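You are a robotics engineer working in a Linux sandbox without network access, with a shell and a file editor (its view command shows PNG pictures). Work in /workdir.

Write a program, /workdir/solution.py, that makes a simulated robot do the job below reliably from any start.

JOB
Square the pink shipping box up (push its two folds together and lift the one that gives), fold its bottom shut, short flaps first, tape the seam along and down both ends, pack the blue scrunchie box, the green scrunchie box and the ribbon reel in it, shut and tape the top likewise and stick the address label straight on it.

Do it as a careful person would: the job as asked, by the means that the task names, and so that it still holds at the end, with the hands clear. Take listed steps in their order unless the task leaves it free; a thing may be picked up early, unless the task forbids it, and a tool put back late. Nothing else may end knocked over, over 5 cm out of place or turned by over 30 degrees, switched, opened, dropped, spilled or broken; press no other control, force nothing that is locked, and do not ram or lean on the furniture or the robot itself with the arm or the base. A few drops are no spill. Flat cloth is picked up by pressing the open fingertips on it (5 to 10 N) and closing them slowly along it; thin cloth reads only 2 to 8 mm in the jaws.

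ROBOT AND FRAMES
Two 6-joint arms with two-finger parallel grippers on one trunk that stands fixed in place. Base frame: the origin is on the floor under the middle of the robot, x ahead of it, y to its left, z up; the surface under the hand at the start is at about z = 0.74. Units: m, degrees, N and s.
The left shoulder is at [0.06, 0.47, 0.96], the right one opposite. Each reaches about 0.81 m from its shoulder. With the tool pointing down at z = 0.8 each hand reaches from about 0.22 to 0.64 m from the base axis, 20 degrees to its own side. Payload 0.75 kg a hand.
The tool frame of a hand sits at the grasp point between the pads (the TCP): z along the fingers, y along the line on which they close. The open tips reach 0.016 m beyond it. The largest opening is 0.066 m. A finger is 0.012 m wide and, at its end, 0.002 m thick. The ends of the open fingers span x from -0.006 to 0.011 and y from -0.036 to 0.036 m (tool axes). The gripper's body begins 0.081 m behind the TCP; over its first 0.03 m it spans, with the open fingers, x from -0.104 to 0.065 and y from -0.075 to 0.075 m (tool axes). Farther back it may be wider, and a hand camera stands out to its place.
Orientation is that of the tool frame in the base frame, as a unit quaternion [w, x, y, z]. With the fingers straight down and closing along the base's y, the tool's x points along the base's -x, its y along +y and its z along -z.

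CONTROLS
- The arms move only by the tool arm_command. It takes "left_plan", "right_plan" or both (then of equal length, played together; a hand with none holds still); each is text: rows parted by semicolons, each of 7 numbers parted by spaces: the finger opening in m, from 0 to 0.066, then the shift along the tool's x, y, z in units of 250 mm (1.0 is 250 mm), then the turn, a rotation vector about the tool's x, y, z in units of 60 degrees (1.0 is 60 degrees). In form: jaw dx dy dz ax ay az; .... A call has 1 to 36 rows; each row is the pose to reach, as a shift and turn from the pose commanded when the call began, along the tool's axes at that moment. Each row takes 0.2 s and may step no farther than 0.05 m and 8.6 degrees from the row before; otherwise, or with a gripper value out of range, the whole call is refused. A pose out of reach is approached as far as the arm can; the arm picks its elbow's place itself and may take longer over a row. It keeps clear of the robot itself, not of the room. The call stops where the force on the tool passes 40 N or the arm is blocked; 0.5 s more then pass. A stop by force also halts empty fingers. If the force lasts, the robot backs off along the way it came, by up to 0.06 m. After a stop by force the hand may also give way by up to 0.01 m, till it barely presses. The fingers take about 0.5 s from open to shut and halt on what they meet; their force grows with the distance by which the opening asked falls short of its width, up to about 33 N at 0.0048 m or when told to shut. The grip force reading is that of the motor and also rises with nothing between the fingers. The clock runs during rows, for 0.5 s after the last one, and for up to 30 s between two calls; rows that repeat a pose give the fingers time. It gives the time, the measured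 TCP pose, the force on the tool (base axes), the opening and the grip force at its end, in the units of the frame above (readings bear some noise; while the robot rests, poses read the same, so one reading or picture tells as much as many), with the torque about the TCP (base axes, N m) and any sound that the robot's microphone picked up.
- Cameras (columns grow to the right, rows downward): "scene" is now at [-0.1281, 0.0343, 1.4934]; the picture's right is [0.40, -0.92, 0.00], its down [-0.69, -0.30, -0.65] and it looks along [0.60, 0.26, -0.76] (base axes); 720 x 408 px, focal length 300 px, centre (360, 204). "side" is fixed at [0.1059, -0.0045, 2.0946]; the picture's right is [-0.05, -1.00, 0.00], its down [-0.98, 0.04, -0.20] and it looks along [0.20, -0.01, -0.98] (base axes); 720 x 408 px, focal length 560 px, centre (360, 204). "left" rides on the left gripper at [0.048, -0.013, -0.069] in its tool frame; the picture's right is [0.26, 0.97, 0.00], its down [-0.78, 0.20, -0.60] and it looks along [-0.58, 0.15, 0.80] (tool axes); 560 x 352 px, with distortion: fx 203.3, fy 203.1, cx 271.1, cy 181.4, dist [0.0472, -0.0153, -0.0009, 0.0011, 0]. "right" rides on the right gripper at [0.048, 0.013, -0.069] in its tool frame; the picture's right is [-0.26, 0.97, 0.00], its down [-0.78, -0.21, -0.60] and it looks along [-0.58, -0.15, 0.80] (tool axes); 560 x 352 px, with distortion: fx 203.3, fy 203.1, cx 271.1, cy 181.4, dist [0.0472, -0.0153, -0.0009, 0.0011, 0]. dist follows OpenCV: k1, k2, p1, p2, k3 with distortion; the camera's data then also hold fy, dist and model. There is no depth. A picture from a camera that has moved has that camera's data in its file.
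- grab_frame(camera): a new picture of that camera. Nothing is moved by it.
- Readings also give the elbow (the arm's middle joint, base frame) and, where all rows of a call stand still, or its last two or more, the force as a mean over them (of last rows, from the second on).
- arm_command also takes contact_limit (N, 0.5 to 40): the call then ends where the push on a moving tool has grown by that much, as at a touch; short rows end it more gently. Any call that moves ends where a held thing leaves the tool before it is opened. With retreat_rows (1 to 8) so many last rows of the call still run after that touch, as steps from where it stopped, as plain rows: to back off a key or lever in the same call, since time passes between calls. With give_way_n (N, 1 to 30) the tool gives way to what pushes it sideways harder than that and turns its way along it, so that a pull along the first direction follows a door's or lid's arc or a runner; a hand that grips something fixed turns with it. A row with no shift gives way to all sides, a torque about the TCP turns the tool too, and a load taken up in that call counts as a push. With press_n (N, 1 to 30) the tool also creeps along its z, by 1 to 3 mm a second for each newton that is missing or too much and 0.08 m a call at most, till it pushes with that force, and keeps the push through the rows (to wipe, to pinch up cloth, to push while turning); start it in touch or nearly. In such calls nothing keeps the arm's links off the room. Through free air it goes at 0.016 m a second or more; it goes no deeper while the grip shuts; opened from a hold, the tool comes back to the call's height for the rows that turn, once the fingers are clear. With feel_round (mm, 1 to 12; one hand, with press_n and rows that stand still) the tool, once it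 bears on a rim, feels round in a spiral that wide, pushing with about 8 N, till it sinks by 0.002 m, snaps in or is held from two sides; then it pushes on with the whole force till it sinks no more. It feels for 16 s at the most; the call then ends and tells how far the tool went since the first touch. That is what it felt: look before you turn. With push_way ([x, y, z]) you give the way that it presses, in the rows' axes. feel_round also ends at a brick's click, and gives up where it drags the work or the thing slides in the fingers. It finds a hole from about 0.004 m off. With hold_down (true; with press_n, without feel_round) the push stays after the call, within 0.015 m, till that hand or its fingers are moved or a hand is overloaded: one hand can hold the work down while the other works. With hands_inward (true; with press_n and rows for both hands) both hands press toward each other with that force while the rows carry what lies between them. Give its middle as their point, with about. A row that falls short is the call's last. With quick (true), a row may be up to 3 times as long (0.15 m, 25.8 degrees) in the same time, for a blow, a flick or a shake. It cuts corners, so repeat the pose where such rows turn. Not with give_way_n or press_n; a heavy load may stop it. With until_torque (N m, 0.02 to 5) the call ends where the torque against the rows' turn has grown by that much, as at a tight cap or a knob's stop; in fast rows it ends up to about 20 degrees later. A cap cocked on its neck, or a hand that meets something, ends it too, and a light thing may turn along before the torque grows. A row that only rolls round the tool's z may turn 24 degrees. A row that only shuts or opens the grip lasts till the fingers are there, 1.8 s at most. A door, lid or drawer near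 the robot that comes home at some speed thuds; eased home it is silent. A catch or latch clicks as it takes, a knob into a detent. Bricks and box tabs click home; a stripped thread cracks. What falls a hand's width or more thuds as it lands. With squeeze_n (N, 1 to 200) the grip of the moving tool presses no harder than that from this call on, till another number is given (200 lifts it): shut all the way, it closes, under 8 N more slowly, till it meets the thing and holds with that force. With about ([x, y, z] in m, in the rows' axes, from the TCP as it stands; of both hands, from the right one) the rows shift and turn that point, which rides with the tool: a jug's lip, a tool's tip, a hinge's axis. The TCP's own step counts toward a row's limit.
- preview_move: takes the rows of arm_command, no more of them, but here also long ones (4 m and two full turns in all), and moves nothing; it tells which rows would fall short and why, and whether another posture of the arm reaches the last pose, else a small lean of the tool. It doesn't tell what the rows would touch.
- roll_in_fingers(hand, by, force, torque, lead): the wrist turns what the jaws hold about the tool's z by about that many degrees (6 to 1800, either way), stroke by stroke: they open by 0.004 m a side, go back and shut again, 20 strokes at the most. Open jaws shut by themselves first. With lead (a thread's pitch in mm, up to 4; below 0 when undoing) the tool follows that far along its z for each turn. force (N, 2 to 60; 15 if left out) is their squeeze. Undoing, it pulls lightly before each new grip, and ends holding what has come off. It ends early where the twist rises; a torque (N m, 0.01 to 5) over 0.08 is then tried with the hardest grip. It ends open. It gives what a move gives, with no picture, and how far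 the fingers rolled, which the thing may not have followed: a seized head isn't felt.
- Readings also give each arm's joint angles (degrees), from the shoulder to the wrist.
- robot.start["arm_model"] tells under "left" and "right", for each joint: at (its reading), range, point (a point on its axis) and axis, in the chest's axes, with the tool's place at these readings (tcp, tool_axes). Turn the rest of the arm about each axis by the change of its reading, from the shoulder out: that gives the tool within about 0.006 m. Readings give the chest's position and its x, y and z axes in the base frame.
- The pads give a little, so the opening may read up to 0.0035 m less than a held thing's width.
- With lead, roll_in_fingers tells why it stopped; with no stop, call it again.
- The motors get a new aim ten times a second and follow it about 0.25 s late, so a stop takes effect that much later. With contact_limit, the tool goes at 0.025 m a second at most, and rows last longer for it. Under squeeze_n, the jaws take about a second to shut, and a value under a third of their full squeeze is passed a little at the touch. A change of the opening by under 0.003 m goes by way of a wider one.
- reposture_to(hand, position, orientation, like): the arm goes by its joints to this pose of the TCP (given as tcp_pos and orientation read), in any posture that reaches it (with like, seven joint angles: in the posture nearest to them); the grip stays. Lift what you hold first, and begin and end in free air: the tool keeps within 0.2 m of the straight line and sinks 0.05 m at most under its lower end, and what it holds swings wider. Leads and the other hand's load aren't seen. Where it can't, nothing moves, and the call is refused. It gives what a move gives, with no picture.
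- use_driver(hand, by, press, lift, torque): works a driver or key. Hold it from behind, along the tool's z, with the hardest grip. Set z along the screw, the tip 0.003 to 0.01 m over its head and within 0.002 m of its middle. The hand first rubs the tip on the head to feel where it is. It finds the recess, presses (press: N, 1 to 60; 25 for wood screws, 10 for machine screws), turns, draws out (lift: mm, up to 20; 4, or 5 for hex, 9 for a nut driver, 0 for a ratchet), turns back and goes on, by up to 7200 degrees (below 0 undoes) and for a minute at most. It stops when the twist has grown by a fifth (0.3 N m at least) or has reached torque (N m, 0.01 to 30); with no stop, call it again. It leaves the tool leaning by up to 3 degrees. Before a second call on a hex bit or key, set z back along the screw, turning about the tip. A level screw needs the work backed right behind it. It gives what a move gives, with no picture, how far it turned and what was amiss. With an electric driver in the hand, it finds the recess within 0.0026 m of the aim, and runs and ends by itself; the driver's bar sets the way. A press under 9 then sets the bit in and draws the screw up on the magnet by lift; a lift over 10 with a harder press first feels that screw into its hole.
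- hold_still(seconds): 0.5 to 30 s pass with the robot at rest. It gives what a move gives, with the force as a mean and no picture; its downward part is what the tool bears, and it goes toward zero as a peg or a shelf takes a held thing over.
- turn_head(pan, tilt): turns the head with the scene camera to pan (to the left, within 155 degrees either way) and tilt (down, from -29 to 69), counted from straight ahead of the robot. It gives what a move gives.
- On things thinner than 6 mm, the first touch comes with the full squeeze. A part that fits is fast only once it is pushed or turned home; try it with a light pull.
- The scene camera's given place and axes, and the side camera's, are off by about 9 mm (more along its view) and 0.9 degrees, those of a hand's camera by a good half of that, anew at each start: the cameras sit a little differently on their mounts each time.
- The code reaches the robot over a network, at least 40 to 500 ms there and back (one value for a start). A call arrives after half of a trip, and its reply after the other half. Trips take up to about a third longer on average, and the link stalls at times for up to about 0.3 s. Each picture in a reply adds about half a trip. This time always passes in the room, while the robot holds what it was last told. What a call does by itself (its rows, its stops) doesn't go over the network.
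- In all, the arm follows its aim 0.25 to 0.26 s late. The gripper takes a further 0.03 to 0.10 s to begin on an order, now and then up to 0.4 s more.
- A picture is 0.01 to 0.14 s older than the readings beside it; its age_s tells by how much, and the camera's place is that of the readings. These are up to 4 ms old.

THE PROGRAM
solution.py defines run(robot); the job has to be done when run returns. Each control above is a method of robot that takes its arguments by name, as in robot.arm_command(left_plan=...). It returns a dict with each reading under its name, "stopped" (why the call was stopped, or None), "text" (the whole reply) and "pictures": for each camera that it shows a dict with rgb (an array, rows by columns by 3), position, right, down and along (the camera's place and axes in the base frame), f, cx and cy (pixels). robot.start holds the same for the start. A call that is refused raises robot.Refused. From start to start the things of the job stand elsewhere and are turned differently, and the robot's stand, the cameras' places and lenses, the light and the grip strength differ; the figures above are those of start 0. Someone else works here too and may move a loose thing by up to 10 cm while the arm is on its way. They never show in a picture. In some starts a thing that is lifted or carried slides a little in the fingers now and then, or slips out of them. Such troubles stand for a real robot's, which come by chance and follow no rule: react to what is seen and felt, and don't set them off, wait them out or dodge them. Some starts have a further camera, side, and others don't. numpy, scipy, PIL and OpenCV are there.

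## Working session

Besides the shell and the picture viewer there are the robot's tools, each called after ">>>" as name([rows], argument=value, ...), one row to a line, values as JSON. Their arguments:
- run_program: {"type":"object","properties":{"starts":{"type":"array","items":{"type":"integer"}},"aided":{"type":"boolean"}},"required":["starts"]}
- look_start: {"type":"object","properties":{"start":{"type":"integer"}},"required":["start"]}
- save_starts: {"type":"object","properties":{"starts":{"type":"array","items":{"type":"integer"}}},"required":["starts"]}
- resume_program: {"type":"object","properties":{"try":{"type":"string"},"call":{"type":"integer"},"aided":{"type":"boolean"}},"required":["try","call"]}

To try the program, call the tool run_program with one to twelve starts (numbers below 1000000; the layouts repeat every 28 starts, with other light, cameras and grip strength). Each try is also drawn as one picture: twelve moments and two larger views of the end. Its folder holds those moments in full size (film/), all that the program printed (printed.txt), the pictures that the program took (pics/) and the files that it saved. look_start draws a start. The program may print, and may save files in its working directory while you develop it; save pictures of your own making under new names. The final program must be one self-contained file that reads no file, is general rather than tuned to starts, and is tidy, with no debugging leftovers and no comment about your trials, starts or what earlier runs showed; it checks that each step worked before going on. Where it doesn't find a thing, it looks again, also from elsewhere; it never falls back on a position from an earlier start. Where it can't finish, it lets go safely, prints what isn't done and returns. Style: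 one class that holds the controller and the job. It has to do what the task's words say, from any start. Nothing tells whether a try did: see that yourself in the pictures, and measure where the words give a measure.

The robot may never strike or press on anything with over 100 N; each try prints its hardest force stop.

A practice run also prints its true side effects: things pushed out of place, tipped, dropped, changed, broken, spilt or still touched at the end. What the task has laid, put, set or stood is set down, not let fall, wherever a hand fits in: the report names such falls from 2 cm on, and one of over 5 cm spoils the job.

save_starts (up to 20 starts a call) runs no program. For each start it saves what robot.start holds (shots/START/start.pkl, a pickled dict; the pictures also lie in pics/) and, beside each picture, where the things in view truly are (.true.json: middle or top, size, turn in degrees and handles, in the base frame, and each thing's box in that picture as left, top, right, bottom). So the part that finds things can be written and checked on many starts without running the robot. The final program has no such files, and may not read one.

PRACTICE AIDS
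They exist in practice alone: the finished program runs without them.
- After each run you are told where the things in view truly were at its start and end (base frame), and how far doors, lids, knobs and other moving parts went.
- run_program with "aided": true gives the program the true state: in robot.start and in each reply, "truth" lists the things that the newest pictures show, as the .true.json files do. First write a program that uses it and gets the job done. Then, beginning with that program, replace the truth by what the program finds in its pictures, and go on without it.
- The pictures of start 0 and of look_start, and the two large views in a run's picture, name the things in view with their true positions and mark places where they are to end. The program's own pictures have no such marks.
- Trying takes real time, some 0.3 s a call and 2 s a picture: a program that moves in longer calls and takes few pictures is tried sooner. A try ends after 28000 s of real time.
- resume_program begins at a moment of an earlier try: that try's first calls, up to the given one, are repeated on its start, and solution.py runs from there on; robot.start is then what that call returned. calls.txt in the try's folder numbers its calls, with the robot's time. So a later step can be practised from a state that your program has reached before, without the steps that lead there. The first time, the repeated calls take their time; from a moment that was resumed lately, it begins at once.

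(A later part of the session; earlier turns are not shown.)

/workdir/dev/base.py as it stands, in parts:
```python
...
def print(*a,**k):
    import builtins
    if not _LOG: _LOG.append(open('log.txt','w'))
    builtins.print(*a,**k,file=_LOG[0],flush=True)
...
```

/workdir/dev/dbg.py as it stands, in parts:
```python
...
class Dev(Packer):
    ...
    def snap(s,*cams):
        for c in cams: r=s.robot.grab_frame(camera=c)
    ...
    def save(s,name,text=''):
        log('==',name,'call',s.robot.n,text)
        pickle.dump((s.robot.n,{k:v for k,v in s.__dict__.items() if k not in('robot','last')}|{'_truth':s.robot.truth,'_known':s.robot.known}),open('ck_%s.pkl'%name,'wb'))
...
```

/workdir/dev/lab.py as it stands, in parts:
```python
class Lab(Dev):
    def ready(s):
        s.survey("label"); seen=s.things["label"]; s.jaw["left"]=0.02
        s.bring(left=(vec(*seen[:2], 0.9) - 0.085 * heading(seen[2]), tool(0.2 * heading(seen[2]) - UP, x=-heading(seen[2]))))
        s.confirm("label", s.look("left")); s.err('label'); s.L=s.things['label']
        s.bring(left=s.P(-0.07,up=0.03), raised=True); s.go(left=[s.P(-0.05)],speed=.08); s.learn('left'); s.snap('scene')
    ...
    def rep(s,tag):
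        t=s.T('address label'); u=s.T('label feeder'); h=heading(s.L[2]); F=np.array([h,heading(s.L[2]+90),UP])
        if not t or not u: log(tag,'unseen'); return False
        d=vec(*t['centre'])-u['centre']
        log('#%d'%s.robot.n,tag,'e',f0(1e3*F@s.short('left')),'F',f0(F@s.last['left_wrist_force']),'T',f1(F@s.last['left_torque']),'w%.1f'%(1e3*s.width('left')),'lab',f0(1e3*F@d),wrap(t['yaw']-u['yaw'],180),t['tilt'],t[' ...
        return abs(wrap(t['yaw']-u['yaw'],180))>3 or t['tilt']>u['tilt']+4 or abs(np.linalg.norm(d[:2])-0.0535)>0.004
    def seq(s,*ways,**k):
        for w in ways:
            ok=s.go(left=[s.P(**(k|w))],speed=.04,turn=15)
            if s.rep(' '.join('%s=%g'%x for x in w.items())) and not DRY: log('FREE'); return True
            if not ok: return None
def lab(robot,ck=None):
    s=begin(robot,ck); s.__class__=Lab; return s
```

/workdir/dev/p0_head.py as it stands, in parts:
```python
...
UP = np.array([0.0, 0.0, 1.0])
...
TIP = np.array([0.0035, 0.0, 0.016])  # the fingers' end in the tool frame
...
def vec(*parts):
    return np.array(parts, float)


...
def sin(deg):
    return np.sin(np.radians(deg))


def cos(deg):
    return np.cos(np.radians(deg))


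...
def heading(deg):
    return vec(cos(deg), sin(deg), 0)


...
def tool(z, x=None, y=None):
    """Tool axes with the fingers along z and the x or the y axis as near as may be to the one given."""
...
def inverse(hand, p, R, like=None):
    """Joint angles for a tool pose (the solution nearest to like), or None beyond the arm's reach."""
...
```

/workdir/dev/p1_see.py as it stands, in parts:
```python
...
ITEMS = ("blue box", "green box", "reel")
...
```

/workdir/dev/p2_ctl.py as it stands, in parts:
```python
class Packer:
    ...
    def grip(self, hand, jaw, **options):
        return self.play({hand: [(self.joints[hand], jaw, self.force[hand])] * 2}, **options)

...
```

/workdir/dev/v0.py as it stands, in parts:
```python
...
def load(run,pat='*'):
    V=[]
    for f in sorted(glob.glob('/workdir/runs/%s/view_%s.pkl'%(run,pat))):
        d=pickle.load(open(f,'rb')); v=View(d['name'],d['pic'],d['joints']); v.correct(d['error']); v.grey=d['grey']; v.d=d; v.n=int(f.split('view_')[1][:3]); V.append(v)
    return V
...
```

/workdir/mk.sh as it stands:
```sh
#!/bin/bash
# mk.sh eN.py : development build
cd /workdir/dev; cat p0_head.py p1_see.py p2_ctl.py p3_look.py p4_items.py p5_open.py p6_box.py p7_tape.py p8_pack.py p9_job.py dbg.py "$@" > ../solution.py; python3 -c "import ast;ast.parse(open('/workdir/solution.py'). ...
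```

```bash
cd /workdir/dev; cat p8_pack.py p9_job.py dbg.py lab.py e46.py e44.py
```

```text
    # ------------------------------------------------------------------ packing and labelling

    def in_box(self, name):
        """Looks into the box; true if the item is there."""
        c, e, n = self.frame()
        self.bring(left=(c - 0.02 * e - 0.02 * n + 0.13 * UP, tool(0.3 * e - UP, x=-n)))
        spots = [c + along * e + across * n - 0.05 * UP for along, across in product(np.arange(-0.1, 0.1, 0.004), np.arange(-0.07, 0.07, 0.004))]
        area = self.look("left").share(THINGS[name][4][0][0], np.array(spots)).sum() * 0.004**2
        self.note("area %.1f" % (1e4 * area))
        return area > 0.0005

    def pack(self, name, attempt):
        """Sets an item into the box: the scrunchie boxes side by side, the reel on them between the short flaps."""
        if attempt and self.in_box(name):
            return
        self.park("left")
        self.survey(name)
        grips = self.item_grips("left", name, self.things[name], [PACKING], -0.005)
        if not grips:
            plan = self.plan_removal(name, 0.054)
            if plan:
                self.remove(name, *plan)
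            raise Failed(f"the {name} lies where it cannot be taken for packing")
        self.take_item("left", name, grips[0][1])
        along, across, floor, tilt = {"blue box": (0.04, 0.011, 0.748, 15), "green box": (-0.028, 0.011, 0.748, -7), "reel": (0, 0.025, 0.782, 4)}[name]

        def poses():
            c, e, n = self.frame()
            (p, R), (_, steep) = (self.item_grip(name, c + along * e + across * n, self.box[2] - 90, PACKING, angle) for angle in (tilt, tilt + 15))
            p = p + (floor - TABLE + 0.0007 * abs(tilt)) * UP
            return (vec(*p[:2], 0.97), steep), (vec(*p[:2], 0.9), R), (p + 0.02 * UP, R), (p, R)

        self.bring(left=poses()[0])
        self.see_standing()
        high, inside, low, down = poses()
        self.carry("left", name, 0.02, [high, inside], speed=0.06)
        self.learn("left")
        self.carry("left", name, 0.02, [low, down], speed=0.04)
        self.note("down")
        self.grip("left", 0.061)
        self.carried["left"] = None
        self.go(left=[inside, high], speed=0.08)
        if not self.in_box(name):
            raise Failed(f"the {name} is not in the box")
        self.items_note()

    def label_grip(self, place, ahead, over=0.002, twist=0.0):
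        """Pose of the left hand with its tips this far ahead of the label's middle."""
        R = tool(cos(12) * heading(place[2] + twist) - sin(12) * UP, x=heading(place[2] + twist - 90))
        return vec(*place[:2], 0.816 + over) + ahead * heading(place[2]) - R @ TIP, R

    def take_label(self, attempt):
        """Pinches the label's free edge and twists it off its feeder."""
        self.survey("label")
        seen = self.things["label"]
        self.jaw["left"] = 0.02
        self.bring(left=(vec(*seen[:2], 0.9) - 0.085 * heading(seen[2]), tool(0.2 * heading(seen[2]) - UP, x=-heading(seen[2]))))
        if not self.confirm("label", self.look("left")):
            raise Failed("the label is no longer where it was")
        self.err("label")
        place = self.things["label"]
        room = {way: min(self.fits("left", [self.label_grip(place, -0.016, twist=twist) for twist in (0, 25 * way)], True, ignore=["label"]), 0.012)
                for way in (1, -1)}
        ways = sorted(room, key=room.get, reverse=True)
        self.bring(left=self.label_grip(place, -0.07, 0.03), raised=True)
        self.go(left=[self.label_grip(place, -0.05)], speed=0.08)
        self.learn("left")
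        self.go(left=[self.label_grip(place, -0.016)], speed=0.05)
        self.grip("left", 0)
        for twist in [24 * way for way in ways if room[way] > 0 or way == ways[0]]:
            self.go(left=[self.label_grip(place, -0.016, twist=twist)], turn=8)
            self.label_note("twisted %d" % twist)
            self.go(left=[self.label_grip(place, -0.016, 0.022, twist)], speed=0.03)
            self.label_note("lifted")
            if self.short("left")[2] > -0.008:
                self.go(left=[self.label_grip(place, -0.05, 0.035, twist), self.label_grip(place, -0.08, 0.07)], speed=0.05)
                return twist
            self.go(left=[self.label_grip(place, -0.016, twist=twist), self.label_grip(place, -0.016)], speed=0.03, turn=15)
        self.go(left=[(None, None, 0.02)] * 2 + [self.label_grip(place, -0.06)], speed=0.05)
        raise Failed("the label does not come off its feeder")

    def see_label(self, view, middle, yaw, droop):
        """Measures a label that is near this place and hangs down ahead by about droop degrees.
        Gives its middle and its yaw, or None."""
        def sheet(x):
            return [x[:3] + label((0, 0, 0))[0] * (1, 1, 0) @ (rz(x[3]) @ ry(x[4])).T + 0.0003 * CORNERS[:, 2:] * UP]

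        fits = [fit([(view, white, sheet)], (*middle, yaw + turn, droop), (0.008, 0.008, 0.003, 10, droop + 1), (20, 12, 6, 3, 2)) for turn in (0, -15, 15)]
        x, _, agree = max(fits, key=lambda result: result[2][0])
        self.label_note("seen %s %s %.2f" % (f3(x[:3]), f1(x[3:]), agree[0]))
        return (x[:3], x[3]) if agree[0] > 0.3 else None

    def stick_label(self, attempt):
        """Lays the label square on the near flap and presses it down."""
        twist = self.take_label(attempt)
        self.save("l")
        self.see_standing()
        c, e, n = self.frame()
        middle = c - 0.033 * n + 0.003 * UP
        slip, aside = -0.6 * twist, 0.0

        def pose(over, pitch):
            R = tool(cos(pitch) * heading(self.box[2] - slip) - sin(pitch) * UP, y=-UP)
            return middle - 0.016 * e - aside * n + over * UP - R @ TIP, R

        self.bring(left=pose(0.05, 15), raised=True)
        self.jaw["right"] = OPEN
        self.bring(right=(middle + 0.085 * e + 0.1 * UP, tool(-0.15 * e - UP, x=e)))
        seen = self.see_label(self.look("right"), middle + 0.042 * UP, self.box[2], 15)
        if not seen:
            raise Failed("the label is not in the fingers")
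        slip += seen[1] - self.box[2]
        aside = (seen[0] - self.tip("left") - 0.016 * heading(seen[1])) @ n
        self.go(left=[pose(0.04, 20), pose(0.022, 30), pose(0.006, 35)], speed=0.03)
        self.label_note("laid")
        flat = tool(-0.5 * e - UP, x=e)

        def press(along, across=0.0):
            p = middle + along * e + across * n + 0.002 * UP - flat @ TIP
            return [(p + 0.012 * UP, flat, None, FREE), (p,), (p, None, None, -8 * UP)]

        self.jaw["right"] = 0.04
        self.go(right=[(press(0.02)[0][0] + 0.03 * UP, flat), *press(0.02)], speed=0.06)
        self.label_note("pressed")
        self.grip("left", 0.008)
        p, R = self.aim("left")
        self.go(left=[(p + 0.002 * UP - 0.04 * R[:, 2],), (p + 0.06 * UP - 0.08 * R[:, 2],)], speed=0.03)
        self.label_note("let go")
        self.go(right=[press(0.02)[0], *press(0), press(0)[0], *press(-0.02), press(-0.02)[0]], speed=0.06)
        self.go(right=[(middle + 0.085 * e + 0.1 * UP, tool(-0.15 * e - UP, x=e), OPEN)])
        self.labelled = True
        seen = self.see_label(self.look("right"), middle, self.box[2], 0)
        self.park(*HANDS)
        if not seen or abs(seen[1] - self.box[2]) > 8:
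            print("The label does not sit straight on the box.")

    # ------------------------------------------------------------------ the job

    def persist(self, step, hands=HANDS, tries=4):
        """Runs a step; where it fails, backs the hands off and tries again."""
        for attempt in range(tries):
            try:
                return step(attempt)
            except Failed as trouble:
                print(f"Try {attempt + 1}: {trouble}.")
                self.withdraw(*hands)
                if attempt == tries - 1:
                    raise

    def steps(self):
        return [("measuring the table", self.calibrate), ("opening the box", self.open_flat), ("standing it up", self.stand_up),
                ("squaring it", self.square), ("shutting its bottom", self.shut), ("taping its bottom", self.tape),
                ("turning it over", self.turn_over), *((f"packing the {name}", partial(self.pack, name)) for name in ITEMS),
                ("shutting its top", self.shut), ("taping its top", self.tape), ("labelling it", self.stick_label)]

    def work(self):
        self.last = self.robot.turn_head(pan=-5, tilt=52)
        self.park(*HANDS)
        steps = self.steps()
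        for done, (_, step) in enumerate(steps):
            try:
                self.persist(step)
            except (Failed, self.robot.Refused) as trouble:
                print(f"Stopped, as {trouble}. Not done: {', '.join(name for name, _ in steps[done:])}.")
                return
        print("The box is packed, taped and labelled.")


import pickle, time, os, builtins
_LOG=[]
def log(*a):
    if not _LOG: _LOG.append(open('log.txt','w'))
    builtins.print(*a,file=_LOG[0],flush=True)
def f3(v): return '['+' '.join('%.3f'%x for x in v)+']'
def f1(v): return '['+' '.join('%.1f'%x for x in v)+']'
def f0(v): return '['+' '.join('%.0f'%x for x in v)+']'
class Counted:
    def __init__(s,r,n=0): s._r=r; s.n=n; s.start=r.start; s.Refused=r.Refused; s.truth=r.start.get('truth'); s.known={}; s.take(s.truth,0)
    def take(s,truth,t):
        for x in truth or []:
            k=x['name']
            if k=='scrunchie box':
                near=[n for n in s.known if n.startswith(k)]; 
                if len(near)<2 and all(np.linalg.norm(vec(*s.known[n]['centre'])-x['centre'])>0.02 for n in near): k+=str(len(near))
                else: k=min(near,key=lambda n:np.linalg.norm(vec(*s.known[n]['centre'])-x['centre']))
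            s.known[k]=x|{'t':t}
    def __getattr__(s,k):
        f=getattr(s._r,k)
        def g(**kw):
            s.n+=1
            try: o=f(**kw); s.reply=o
            except s.Refused as ex: log('#%d REFUSED'%s.n,k,str(ex)[:200]); raise
            if 'truth' in o: s.truth=o['truth']; s.take(s.truth,o.get('t'))
            return o
        return g
class Dev(Packer):
    verbose=False
    def send(s,rows,options):
        ok=Packer.send(s,rows,options); s.trace(rows[0],ok)
        with open('forces.pkl','ab') as f:
            for h in rows[0]: pickle.dump(dict(n=s.robot.n,h=h,ok=ok,sent=s.sent[h],q=s.read_joints(h),aim=s.joints[h],off=s.offset[h],way=s.way[h],F=s.last[h+'_wrist_force'],T=s.last[h+'_torque'],w=s.width(h),carried=s.carried[h]),f)
        return ok
    def trace(s,hs,ok=True):
        r=s.last
        extra=[l for l in r['text'].split('\n') if l and not l.startswith(('t:','left_','right_','chest','head','left joints','right joints','truth','stops so far'))]
        for h in hs if s.verbose or not ok else ():
            p,R=s.aim(h); p2,R2=s.here(h)
            log('#%d t%.0f'%(s.robot.n,r['t']),h[0],f3(p),'e',f1((p2-p)*1e3),f1(turn_of(R2@R.T)),'F',f0(r[h+'_wrist_force']),'w%.1f'%(1e3*r[h+'_gripper_width']),'q',f0(s.read_joints(h)))
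        if extra: log('   #%d >>'%s.robot.n,' | '.join(extra)[:200])
    def look(s,camera):
        v=Packer.look(s,camera)
        pickle.dump(dict(name=camera,pic=s.robot.reply['pictures'][camera],joints=v.joints,error=s.error[camera].copy(),grey=v.grey,truth=s.robot.truth,known=s.robot.known,t=s.last['t'],things=dict(s.things),box=s.box,tools={h:s.here(h) for h in HANDS}),open('view_%03d_%s.pkl'%(s.robot.n,camera),'wb'))
        return v
    def snap(s,*cams):
        for c in cams: r=s.robot.grab_frame(camera=c)
    def T(s,name):
        l=[t for t in s.robot.truth or [] if t['name']==name]; return l[0] if l else None
    def info(s,tag='',cam=None):
        if cam: s.snap(cam)
        o=[]
        for t in s.robot.truth or []:
            n=t['name']
            if n=='pink shipping box': o.append('BOX %s yaw %s tilt %s'%(f3(t['centre']),t['yaw'],t['tilt']))
            elif n.startswith('pink') and 'now' in t: o.append('%s=%g'%(n.split()[3][0].upper()+n.split()[4][0],t['now']+0.0)) if abs(t['now'])>0.15 and n[-9:] not in('back wall','ight wall') else None
        log('   #%d'%s.robot.n,tag,' '.join(sorted(o,key=lambda x:(len(x)<12,x[1],x))))
    def note(s,tag):
        s.info('%s t%.0f short %s %s'%(tag,s.last['t'],f0(s.short('left')*1e3),f0(s.short('right')*1e3)))
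    def save(s,name,text=''):
        log('==',name,'call',s.robot.n,text)
        pickle.dump((s.robot.n,{k:v for k,v in s.__dict__.items() if k not in('robot','last')}|{'_truth':s.robot.truth,'_known':s.robot.known}),open('ck_%s.pkl'%name,'wb'))
    def err(s,*names):
        K=s.robot.known; o=[]
        for n in names or s.things:
            p=s.things[n]
            c=[t for k,t in K.items() if k.startswith({'flat box':'pink shipping box','reel':'ribbon reel','gun':'red tape gun','label':'address label'}.get(n,'scrunchie box')) and (n!='flat box' or k=='pink shipping box')]
            if not c: continue
            t=min(c,key=lambda t:np.linalg.norm(vec(*t['centre'][:2])-p[:2])); q=vec(*t['centre'][:2])+(0.075*heading(t['yaw'])[:2] if n=='flat box' else 0)
            o.append('%s %s %.1f'%(n,f0(1e3*(p[:2]-q)),0 if n=='reel' else wrap(p[2]-t['yaw'],90)))
        log('   ERR',' | '.join(o))
    def remove(s,name,*a):
        log('remove',name,f3(s.things[name]),a[0],a[1][1:],f3(a[2]),'t%.0f'%s.last['t']); Packer.remove(s,name,*a)
    def confirm(s,name,view):
        ok=Packer.confirm(s,name,view); ok or log('confirm',name,ok); return ok
    def see_box(s,shape,guess,spread,cameras=('scene',)):
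        V=[]; lk=s.look; s.look=lambda c:V.append(lk(c)) or V[-1]
        try: x=Packer.see_box(s,shape,guess,spread,cameras)
        finally: del s.look
        _,sd,ag=fit([(v,pink,shape) for v in V],x,spread,(2,))
        s.info('box %s %s ag %s'%(f3(x[:2]),f1(x[2:]),f0(ag*100))); return x
    def tbox(s):
        b=s.T('pink shipping box')
        if not b: return None
        return vec(*b['centre'])+(-1 if s.upright else 1)*0.0765*heading(b['yaw']+90),heading(b['yaw']),heading(b['yaw']+90),b['yaw']
    def gun_note(s,slip,agree,placed):
        g=s.T('red tape gun'); c,e,n=s.frame(); F=np.array([e,n,UP])
        log('   gun slip %.1f'%slip[0],f0(1e3*slip[1:]),'ag',f0(100*agree),g and ('model-true %s fit-true %s tilt %s'%(*(f0(1e3*F@(placed(vec(0,0,.769),x)-g['centre'])) for x in(0*slip,slip)),g['tilt'])))
    def roll_note(s):
        c,e,n=s.frame(); F=np.array([e,n,UP]); at=lambda P:F@(P[0]+P[1]@s.contact['right']-c-0.003*UP); t=s.tbox()
        log('   #%d roll aim'%s.robot.n,f0(1e3*at(s.aim('right'))[::2]),'at',f0(1e3*at(s.here('right'))),'w%.1f'%(1e3*s.width('right')),'F',f0(F@s.last['right_wrist_force']),'L',f0(1e3*F@s.short('left')),'%.0f'%s.last['left_wrist_force'][2],t and 'box %s %.0f'%(f0(1e3*F[:2]@(t[0]-c)),t[3]),' '.join(s.heard))
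    def tape_note(s,parts):
        n=s.frame()[2]; log('   tape',*('%s %s'%(k,''.join('%d'%min(9,10*v.share(amber,np.array([p+a*n for a in(-.005,0,.005)])).mean()) for p in l)) for k,(v,l) in parts.items()))
    def items_note(s):
        t=s.tbox()
        if t: log('   items',*('%s %s %.0f/%.0f'%(x['name'][:3],f0(1e3*np.array([t[1],t[2],UP])@(x['centre']-t[0]*(1,1,0))),wrap(x['yaw']-t[3]-90,180),x['tilt']) for x in s.robot.truth if x['name'] in('scrunchie box','ribbon reel') and np.linalg.norm(x['centre']-t[0])<0.12))
    def label_note(s,tag):
        t=s.T('address label'); u=s.T('label feeder'); b=s.tbox()
        log('   #%d'%s.robot.n,tag,'e',f0(1e3*s.short('left')),'w%.1f'%(1e3*s.width('left')),t and (t['centre'],wrap(t['yaw']+90,180),t['tilt'],t['foot_top_z']),u and (u['centre'][:2],u['yaw']),b and b[3])
    def persist(s,step,hands=HANDS,tries=4):
        def logged(k):
            try: return step(k)
            except Failed as ex:
                import traceback; log('FAILED #%d t%.0f'%(s.robot.n,s.last['t']),ex,' < '.join('%s:%d'%(f.name,f.lineno) for f in traceback.extract_tb(ex.__traceback__)[:0:-1][:3])); s.snap('scene')
                if DRY: raise RuntimeError
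                raise
        return Packer.persist(s,logged,hands,min(tries,TRIES))
    def do(s,a=0,b=99):
        if not a: s.last=s.robot.turn_head(pan=-5,tilt=52); s.park(*HANDS)
        for k,(name,step) in list(enumerate(s.steps()))[a:b]:
            s.persist(step); s.save('s%d'%(k+1),'%s t%.0f'%(name,s.last['t']))
            if not k: s.err()
TRIES=2
def begin(robot,ck=None):
    s=Dev(Counted(robot))
    if ck:
        n,d=pickle.load(open('/workdir/runs/%s/ck_%s.pkl'%ck,'rb')); s.robot.n=n; s.__dict__.update(d); s.robot.known=d['_known']|s.robot.known
    return s

DRY=bool(os.environ.get('DRY'))
if DRY:
    Dev.sees_flat=lambda s,h:True; Dev.see_box=lambda s,sh,g,*a:vec(*g); Dev.calibrate=lambda s,k:s.take_stock(); Dev.confirm=lambda s,n,v:True
    Dev.clasp=lambda s,h,a,b:s.grip(h,0) or True; Dev.carry=lambda s,h,n,t,w,**o:s.go(**{h:w},**o)
    _sv=Packer.survey; Dev.survey=lambda s,*n,**k:_sv(s,*n) if not s.things else None
    _k=[0]
    def _span(s): _k[0]+=1; return 0.3-0.006*_k[0] if 'flat box' in s.things else 0.217
    Dev.span=_span; _tm=Packer.tape_missing; Dev.tape_missing=lambda s:_tm(s) and []; _ib=Packer.in_box; Dev.in_box=lambda s,n:_ib(s,n) or True
    Dev.see_label=lambda s,v,m,y,d:(m,y); Dev.see_held_gun=lambda s:None; _sh=Packer.short; Dev.short=lambda s,h:_sh(s,h)*(s.force[h] is FREE or not s.force[h].any())
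    _sd=Packer.send
    def _send(s,rows,o):
        for h in rows[0]:
            worst=min((s.room(h,*forward(h,r[h][1]),r[h][3],('box','flat box','table')),i) for i,r in enumerate(rows))
            if worst[0]<0.002:
                import inspect; p,R=forward(h,rows[worst[1]][h][1]); W=s.walls; near=min(W,key=lambda k:1 if k in('box','flat box','table') else min(gap_to(w,p+hand_points(h,rows[worst[1]][h][3])@R.T).min() for w in W[k]))
                log('TIGHT',h,near,'%.0f'%(1e3*worst[0]),f3(p),[f.function for f in inspect.stack()[2:7] if f.function not in('go','move','travel','both','logged','persist')])
        return _sd(s,rows,o)
    Dev.send=_send

def run(robot):
    import traceback
    try: main(robot)
    except Exception as ex:
        if DRY: raise
        log('CRASH',repr(ex),' < '.join('%s:%d'%(f.name,f.lineno) for f in traceback.extract_tb(ex.__traceback__)[::-1]))
class Lab(Dev):
    def ready(s):
        s.survey("label"); seen=s.things["label"]; s.jaw["left"]=0.02
        s.bring(left=(vec(*seen[:2], 0.9) - 0.085 * heading(seen[2]), tool(0.2 * heading(seen[2]) - UP, x=-heading(seen[2]))))
        s.confirm("label", s.look("left")); s.err('label'); s.L=s.things['label']
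        s.bring(left=s.P(-0.07,up=0.03), raised=True); s.go(left=[s.P(-0.05)],speed=.08); s.learn('left'); s.snap('scene')
    def P(s,f,pitch=12,yaw=0,roll=0,up=0.0,out=0.0,side=0.0,pull=0.0):
        """tips at f when flat; turned about the hinge at f=-.01"""
        h=heading(s.L[2]+yaw); z=cos(pitch)*h-sin(pitch)*UP; R=tool(z,x=heading(s.L[2]+yaw-90))@rz(roll)
        hinge=vec(*s.L[:2],0.8165+up)-0.01*heading(s.L[2])+side*heading(s.L[2]+90)
        return hinge+(f+0.01-out)*z-R@TIP,R,None,-pull*z
    def rep(s,tag):
        t=s.T('address label'); u=s.T('label feeder'); h=heading(s.L[2]); F=np.array([h,heading(s.L[2]+90),UP])
        if not t or not u: log(tag,'unseen'); return False
        d=vec(*t['centre'])-u['centre']
        log('#%d'%s.robot.n,tag,'e',f0(1e3*F@s.short('left')),'F',f0(F@s.last['left_wrist_force']),'T',f1(F@s.last['left_torque']),'w%.1f'%(1e3*s.width('left')),'lab',f0(1e3*F@d),wrap(t['yaw']-u['yaw'],180),t['tilt'],t['foot_top_z'],'feeder',u['centre'],u['yaw'],u['tilt'])
        return abs(wrap(t['yaw']-u['yaw'],180))>3 or t['tilt']>u['tilt']+4 or abs(np.linalg.norm(d[:2])-0.0535)>0.004
    def seq(s,*ways,**k):
        for w in ways:
            ok=s.go(left=[s.P(**(k|w))],speed=.04,turn=15)
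            if s.rep(' '.join('%s=%g'%x for x in w.items())) and not DRY: log('FREE'); return True
            if not ok: return None
def lab(robot,ck=None):
    s=begin(robot,ck); s.__class__=Lab; return s
def main(robot):
    s=lab(robot,('068_start22','s1')); s.ready(); s.save('a')
    s.seq(dict(f=-.014)); s.grip('left',0); s.rep('shut')
    s.seq(*[dict(pitch=p,pull=q) for p,q in((12,4),(30,4),(45,4),(45,10),(60,4),(60,10),(75,4),(75,10),(90,4),(90,10))],f=-.014)
def main(robot): begin(robot).do()
```

```bash
cd /workdir; cat show.sh last.sh dev/all.sh dev/fl.py dev/v0.py; ls runs | tail -30
```

```text
#!/bin/bash
# show.sh [pattern] [cols] [scale]: log of the newest run and a mosaic of its pictures in tmp/a.png
cd /workdir; R=$(./last.sh); date +%T; cut -c1-330 $R/log.txt | tail -${N:-60}
python3 -c "
from lib_view import *
import re
f=[x for x in sorted(glob.glob('$R/pics/*.png')) if re.search('${1:-.}',x.split('/')[-1]) and '/000_' not in x][-${M:-6}:]
if f: mosaic(f,'tmp/a.png',${2:-3},${3:-0.9})
"
#!/bin/bash
ls -d /workdir/runs/* | sort -V | tail -${1:-1}
#!/bin/bash
# all.sh N...: dry runs
for i in "$@"; do echo "-- $i: $(W=0.002 python3 dry.py $i 2>&1 | grep -a 'Unreach\|Error\|Failed\|dry ok\|CANNOT' | grep -av raise | cut -c1-110| tr '\n' '|')"; grep -a "TIGHT\|FAILED" ../tmp/dry/log.txt | grep -av "grip'\|_gun\|label" | awk '$4<-4 || $1=="FAILED"' | cut -c1-150 ; done
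"""fl.py RUN FROM TO : hands' records of these calls"""
from v13 import *
for d in forces(sys.argv[1]):
    if int(sys.argv[2])<=d['n']<=int(sys.argv[3]):
        h=d['h']; p,R=forward(h,d['aim']); p2,R2=forward(h,d['q']+d['off'])
        print(d['n'],h[0],'ok' if d['ok'] else 'STOP',(1e3*p).round(),'e',(1e3*(p2-p)).round(),turn_of(R2@R.T).round(),'F',np.round(d['F']),'w%.1f'%(1e3*d['w']),'z',R[:,2].round(2))
import sys,pickle,glob,json,time; sys.path.insert(0,'/workdir')
exec(open('/workdir/dev/p0_head.py').read()); exec(open('/workdir/dev/p1_see.py').read())
np.set_printoptions(precision=2,suppress=True,linewidth=170)
def draw(v,solids,seen=None,k=2,box=None):
    im=cv2.resize(np.clip(v.rgb[...,::-1],0,255).astype(np.uint8),None,fx=k,fy=k,interpolation=cv2.INTER_CUBIC)
    P=lambda p:(int(round((p[0]+.5)*k-.5)),int(round((p[1]+.5)*k-.5)))
    if solids:
        for p in v.outline(solids)[1]: cv2.circle(im,P(p),1,(255,255,0),-1)
    if seen is not None:
        for p in seen[1]: cv2.circle(im,P(p),1,(0,0,255),-1)
    if box: im=im[int(box[1]*k):int(box[3]*k),int(box[0]*k):int(box[2]*k)]
    return im
def tile(ims,cols,out='/workdir/tmp/a.png'):
    h=max(i.shape[0] for i in ims);w=max(i.shape[1] for i in ims); rows=(len(ims)+cols-1)//cols
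    M=np.zeros((rows*h,cols*w,3),np.uint8)
    for n,i in enumerate(ims): M[n//cols*h:n//cols*h+i.shape[0],n%cols*w:n%cols*w+i.shape[1]]=i
    cv2.imwrite(out,M)
def load(run,pat='*'):
    V=[]
    for f in sorted(glob.glob('/workdir/runs/%s/view_%s.pkl'%(run,pat))):
        d=pickle.load(open(f,'rb')); v=View(d['name'],d['pic'],d['joints']); v.correct(d['error']); v.grey=d['grey']; v.d=d; v.n=int(f.split('view_')[1][:3]); V.append(v)
    return V
def named(tr,n): return [t for t in tr if t['name']==n]
057_start3
058_start3
059_start3
060_start3
061_start12
061_start15
061_start19
061_start2
061_start26
061_start6
062_start20
063_start1
063_start21
063_start8
064_start0
064_start18
064_start20
064_start27
064_start7
065_start0
065_start18
065_start20
065_start27
065_start7
066_start20
067_start20
068_start0
068_start20
068_start22
068_start3
```

```bash
cd /workdir/dev; cat dry.py | head -60; cat > tmp_l.py <<'E'
from v0 import *
import pickle
for run in ('068_start0','068_start3','068_start20','068_start22'):
    n,d=pickle.load(open('/workdir/runs/%s/ck_s1.pkl'%run,'rb')); L=d['things']['label']; print(run,n,L,{k:v.round(2) for k,v in d['things'].items() if k in ITEMS})
    for sg in (-90,90):
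      for br in (-1e6,1e6):
        q=vec(0,0,0,0,br,0); o=[]
        for pitch in (12,30,45,60,75,90,110,130):
            h=heading(L[2]); z=cos(pitch)*h-sin(pitch)*UP; R=tool(z,x=heading(L[2]+sg)); p=vec(*L[:2],.8165)-.014*h-R@TIP
            q2=inverse('left',p,R,q)
            if q2 is None: o.append('-'); continue
            q=q2; o.append('%d,%d,%d'%tuple(q[3:]))
        print('  ',sg,br>0,' | '.join(o))
E
python3 tmp_l.py
```

```text
"""dry.py START [RUN CK]: runs ../solution.py on an ideal robot (frozen pictures and truth), to catch errors"""
import sys,pickle,runpy,os,numpy as np,json,glob
from scipy.spatial.transform import Rotation
os.environ['DRY']='1'; os.makedirs('/workdir/tmp/dry',exist_ok=True); os.chdir('/workdir/tmp/dry'); G=runpy.run_path('/workdir/solution.py')
S=pickle.load(open('/workdir/shots/%d/start.pkl'%(int(sys.argv[1])%28),'rb')); H=G['HANDS']
sys.path.insert(0,'/workdir/dev'); from layouts import things
class M:
    class Refused(Exception): pass
    def __init__(s):
        s.off={h:np.zeros(6) for h in H}; s.t=0; s.truth=things(int(sys.argv[1])%28); s.pics=S['pictures']
        s.q={h:np.delete(S[h+'_joint angles'],2) for h in H}; s.pose={h:G['forward'](h,s.q[h]) for h in H}; s.jaw={h:0.066 for h in H}
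        if len(sys.argv)>2:
            n,d=pickle.load(open('/workdir/runs/%s/ck_%s.pkl'%tuple(sys.argv[2:4]),'rb'))
            s.pose=dict(d['sent']); s.q={h:d['joints'][h].copy() for h in H}; s.jaw=dict(d['jaw']); s.truth=d['_truth']
            f=[x for x in sorted(glob.glob('/workdir/runs/%s/view_*_scene.pkl'%sys.argv[2])) if int(x[-13:-10])<=n+3]
            if f: s.pics=dict(s.pics,scene=pickle.load(open(f[-1],'rb'))['pic'])
        s.start=s.rep()
    def rep(s):
        r={'t':s.t,'stopped':None,'text':'','truth':s.truth}
        for h in H:
            p,R=s.pose[h]; q=G['inverse'](h,p,R,s.q[h])
            if q is None: print('ROBOT CANNOT REACH',h,p); q=s.q[h]
            s.q[h]=q; q=q+G['SAG']*G['joint_loads'](h,q); p,R=G['forward'](h,q); x,y,z,w=Rotation.from_matrix(R).as_quat()
            r.update({h+'_tcp_pos':list(p),h+'_orientation':[w,x,y,z],h+'_joint angles':list(np.insert(q,2,0)),h+'_gripper_width':max(s.jaw[h],float(os.environ.get('W',0))),h+'_wrist_force':[0,0,0],h+'_grip_force':0,h+'_torque':[0,0,0]})
        return r
    def grab_frame(s,camera): return {'pictures':{camera:s.pics.get(camera,s.pics['scene'])},'text':'','stopped':None,'truth':s.truth}
    def arm_command(s,left_plan=None,right_plan=None,**k):
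        for h,pl in(('left',left_plan),('right',right_plan)):
            if not pl: continue
            p,R=s.pose[h]; rows=np.array([[float(x) for x in r.split()] for r in pl.split(';')])
            for r in rows:
                s.pose[h]=(p+R@r[1:4]*0.25,R@G['turned'](r[4:]*60)); s.jaw[h]=r[0]; q=s.q[h]; s.rep()
                if np.abs(s.q[h]-q).max()>25: print('JOINT JUMP',h,q.round(),s.q[h].round())
        s.t+=0.2*len(rows)+0.5; return s.rep()
    def reposture_to(s,hand,position,orientation,like):
        w,x,y,z=orientation; s.pose[hand]=(np.array(position),Rotation.from_quat([x,y,z,w]).as_matrix()); s.q[hand]=np.delete(like,2); s.t+=2; return s.rep()
    def __getattr__(s,k): return lambda **kw:s.rep()
m=M(); G['run'](m); print('dry ok, t %.0f'%m.t)
068_start0 39 [ 0.59  0.17 -5.08] {'blue box': array([ 0.32,  0.22, 85.6 ]), 'green box': array([  0.51,   0.24, 127.77]), 'reel': array([0.44, 0.11, 0.  ])}
   -90 False 46,-54,67 | 67,-32,45 | 114,-24,-1 | 155,-36,-43 | 172,-59,-59 | 0,91,114 | - | -
   -90 True -133,54,-112 | -112,32,-134 | 114,-24,-1 | 155,-36,-43 | 172,-59,-59 | 0,91,114 | - | -
   90 False 47,-54,-113 | 68,-32,-135 | -64,25,-2 | -24,37,-43 | -8,59,-59 | - | - | -
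   90 True -132,54,66 | -111,32,44 | -64,25,-2 | -24,37,-43 | -8,59,-59 | - | - | -
068_start3 39 [ 0.59  0.2  14.47] {'blue box': array([  0.34,   0.2 , 100.6 ]), 'green box': array([ 0.42,  0.27, 92.94]), 'reel': array([0.52, 0.18, 0.  ])}
   -90 False 72,-63,54 | 91,-47,35 | 118,-40,8 | 147,-46,-20 | 167,-60,-38 | 0,81,132 | - | -
   -90 True -107,63,-125 | -88,47,-144 | -61,40,-171 | 147,-46,-20 | 167,-60,-38 | 0,81,132 | - | -
   90 False 73,-63,-126 | 93,-47,-145 | 119,-41,-172 | -31,47,-20 | -12,61,-38 | 0,83,-47 | - | -
   90 True -106,63,53 | -86,47,34 | -60,41,7 | -31,47,-20 | -12,61,-38 | 0,83,-47 | - | -
068_start20 41 [ 0.49  0.17 -4.08] {'blue box': array([ 0.52,  0.28, -1.93]), 'green box': array([  0.33,   0.1 , 159.12]), 'reel': array([0.3 , 0.25, 0.  ])}
   -90 False 55,-65,72 | 69,-42,55 | 99,-29,23 | 142,-31,-21 | 168,-46,-47 | 0,66,121 | 9,96,117 | -
   -90 True -124,65,-107 | -110,42,-124 | -80,29,-156 | 142,-31,-21 | 168,-46,-47 | 0,66,121 | 9,96,117 | -
   90 False 56,-65,-108 | 70,-42,-125 | 100,-30,-157 | -36,32,-21 | -11,47,-46 | 0,67,-57 | 9,97,-61 | -
   90 True -123,65,71 | -109,42,54 | -79,30,22 | -36,32,-21 | -11,47,-46 | 0,67,-57 | 9,97,-61 | -
068_start22 40 [ 0.52  0.23 -6.74] {'blue box': array([  0.44,   0.26, 131.99]), 'green box': array([ 0.39,  0.13, 12.33]), 'reel': array([0.52, 0.09, 0.  ])}
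   -90 False 38,-65,79 | 48,-38,66 | 83,-20,28 | 147,-24,-36 | 171,-44,-60 | 0,66,111 | 6,98,108 | -
   -90 True -141,65,-100 | -131,38,-113 | -96,20,-151 | 147,-24,-36 | 171,-44,-60 | 0,66,111 | 6,98,108 | -
   90 False 39,-64,-100 | 50,-38,-115 | 85,-21,-152 | -32,25,-35 | -8,44,-59 | 0,66,-68 | 6,99,-70 | -
   90 True -140,64,79 | -129,38,64 | -94,21,27 | -32,25,-35 | -8,44,-59 | 0,66,-68 | 6,99,-70 | -
```

```bash
cd /workdir/dev; rm tmp_l.py; sed -i 's/s.bring(left=s.P(-0.07,up=0.03), raised=True)/s.bring(left=s.P(-0.07,up=0.03))/; s/x=heading(s.L\[2\]+yaw-90))@rz(roll)/x=heading(s.L[2]+yaw+90))@rz(roll)/; s/def P(s,f,pitch=12/def P(s,f,pitch=15/' lab.py
cat > e46.py <<'E'
def main(robot):
    s=lab(robot,('068_start20','s1')); s.ready(); s.save('a')
    s.seq(dict(f=-.014)); s.grip('left',0); s.rep('shut'); s.snap('left')
    s.seq(*[dict(pitch=p,pull=q) for p,q in((15,4),(30,4),(45,4),(45,10),(60,4),(60,10),(75,4),(75,10),(90,4),(90,10),(90,18))],f=-.014)
    s.snap('left','scene')
E
../mk.sh lab.py e46.py; W=0.002 python3 dry.py 20 068_start20 s1; cut -c1-150 ../tmp/dry/log.txt | tail -20
```

```text
dry ok, t 22
f=-0.014 unseen
TIGHT left label -1 [0.461 0.164 0.822] ['grip', 'main', 'run', '<module>']
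shut unseen
TIGHT left label -1 [0.461 0.164 0.822] ['seq', 'main', 'run', '<module>']
pitch=15 pull=4 unseen
TIGHT left label -1 [0.461 0.164 0.823] ['seq', 'main', 'run', '<module>']
pitch=30 pull=4 unseen
TIGHT left label -0 [0.464 0.163 0.827] ['seq', 'main', 'run', '<module>']
pitch=45 pull=4 unseen
TIGHT left label 1 [0.466 0.163 0.831] ['seq', 'main', 'run', '<module>']
pitch=45 pull=10 unseen
TIGHT left label 1 [0.467 0.163 0.831] ['seq', 'main', 'run', '<module>']
pitch=60 pull=4 unseen
TIGHT left label 2 [0.470 0.163 0.834] ['seq', 'main', 'run', '<module>']
pitch=60 pull=10 unseen
pitch=75 pull=4 unseen
pitch=75 pull=10 unseen
pitch=90 pull=4 unseen
pitch=90 pull=10 unseen
pitch=90 pull=18 unseen
```

>>> resume_program(try="068_start20", call=41, aided=true)

```text
start 20: the program ran to its end; ended at 149 s after 22 calls; force stops 0; side effects: order label is still touched; picture: runs/069_start20/film.png
truly, at the start (base frame, m): pink shipping box middle [0.353, -0.116, 0.742], turned -65.0 degrees; scrunchie box middle [0.513, 0.283, 0.757], turned 178.0 degrees; pink shipping box inside top [0.315, -0.134, 0.818], turned -65.0 degrees; scrunchie box middle [0.328, 0.097, 0.757], turned 159.0 degrees; ribbon reel middle [0.3, 0.257, 0.753], turned -58.0 degrees; address label middle [0.489, 0.17, 0.816], turned -93.0 degrees; pink shipping box left bottom flap middle [0.265, -0.123, 0.748], turned to 0.0 degrees (shut 90.0, open 0.0); label feeder middle [0.542, 0.167, 0.777], turned -93.0 degrees; pink shipping box left wall middle [0.34, -0.089, 0.748], turned to 2.0 degrees (shut 90.0, open 0.0); pink shipping box front bottom flap middle [0.275, -0.152, 0.742], turned to 0.0 degrees (shut 90.0, open 0.0); pink shipping box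 left top flap middle [0.415, -0.054, 0.748], turned to 0.0 degrees (shut 90.0, open 0.0); pink shipping box front top flap middle [0.431, -0.079, 0.742], turned to 0.0 degrees (shut 90.0, open 0.0); pink shipping box back bottom flap middle [0.338, -0.288, 0.751], turned to 0.0 degrees (shut 90.0, open 0.0); pink shipping box back wall middle [0.416, -0.252, 0.751], turned to 178.0 degrees (shut 90.0, open 0.0); pink shipping box back top flap middle [0.495, -0.215, 0.751], turned to 0.0 degrees (shut 90.0, open 0.0)
truly, at the end (base frame, m): scrunchie box middle [0.513, 0.283, 0.757], turned 178.0 degrees; pink shipping box inside top [0.315, -0.134, 0.818], turned -65.0 degrees; scrunchie box middle [0.328, 0.097, 0.757], turned 159.0 degrees; ribbon reel middle [0.3, 0.257, 0.753], turned -58.0 degrees; address label middle [0.489, 0.17, 0.826], turned -93.0 degrees; label feeder middle [0.542, 0.167, 0.778], turned -93.0 degrees; pink shipping box left top flap middle [0.415, -0.054, 0.748], turned to 0.0 degrees (shut 90.0, open 0.0); pink shipping box front top flap middle [0.431, -0.079, 0.742], turned to 0.0 degrees (shut 90.0, open 0.0); tissue paper pack middle [0.757, 0.217, 0.754], turned -94.0 degrees; pink shipping box left wall middle [0.34, -0.089, 0.748], turned to 2.0 degrees (shut 90.0, open 0.0); red tape gun middle [0.398, -0.442, 0.769], turned 15.0 degrees; shipping box leaflet middle [0.682, -0.131, 0.873], turned -89.0 degrees; pink shipping box back bottom flap middle [0.338, -0.288, 0.751], turned to 0.0 degrees (shut 90.0, open 0.0); desk lamp switch middle [0.723, 0.433, 0.882], slid to -0.0 (shut 0.0, open 0.002); pink shipping box left bottom flap middle [0.265, -0.123, 0.748], turned to 0.0 degrees (shut 90.0, open 0.0); pink shipping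 box front bottom flap middle [0.275, -0.152, 0.742], turned to 0.0 degrees (shut 90.0, open 0.0)
truly, parts that move: pink shipping box left bottom flap turns from 90 (shut) to 0 (open) degrees: 0 at the start, 0 to 0 on the way, 0 at the end; pink shipping box left wall turns from 90 (shut) to 0 (open) degrees: 2 at the start, 2 to 2 on the way, 2 at the end; pink shipping box front bottom flap turns from 90 (shut) to 0 (open) degrees: 0 at the start, 0 to 0 on the way, 0 at the end; pink shipping box left top flap turns from 90 (shut) to 0 (open) degrees: 0 at the start, 0 to 0 on the way, 0 at the end; pink shipping box front top flap turns from 90 (shut) to 0 (open) degrees: 0 at the start, 0 to 0 on the way, 0 at the end; pink shipping box back bottom flap turns from 90 (shut) to 0 (open) degrees: 0 at the start, 0 to 0 on the way, 0 at the end; pink shipping box back wall turns from 90 (shut) to 0 (open) degrees: 178 at the start, 178 to 178 on the way, 178 at the end; pink shipping box back top flap turns from 90 (shut) to 0 (open) degrees: 0 at the start, 0 to 0 on the way, 0 at the end
```

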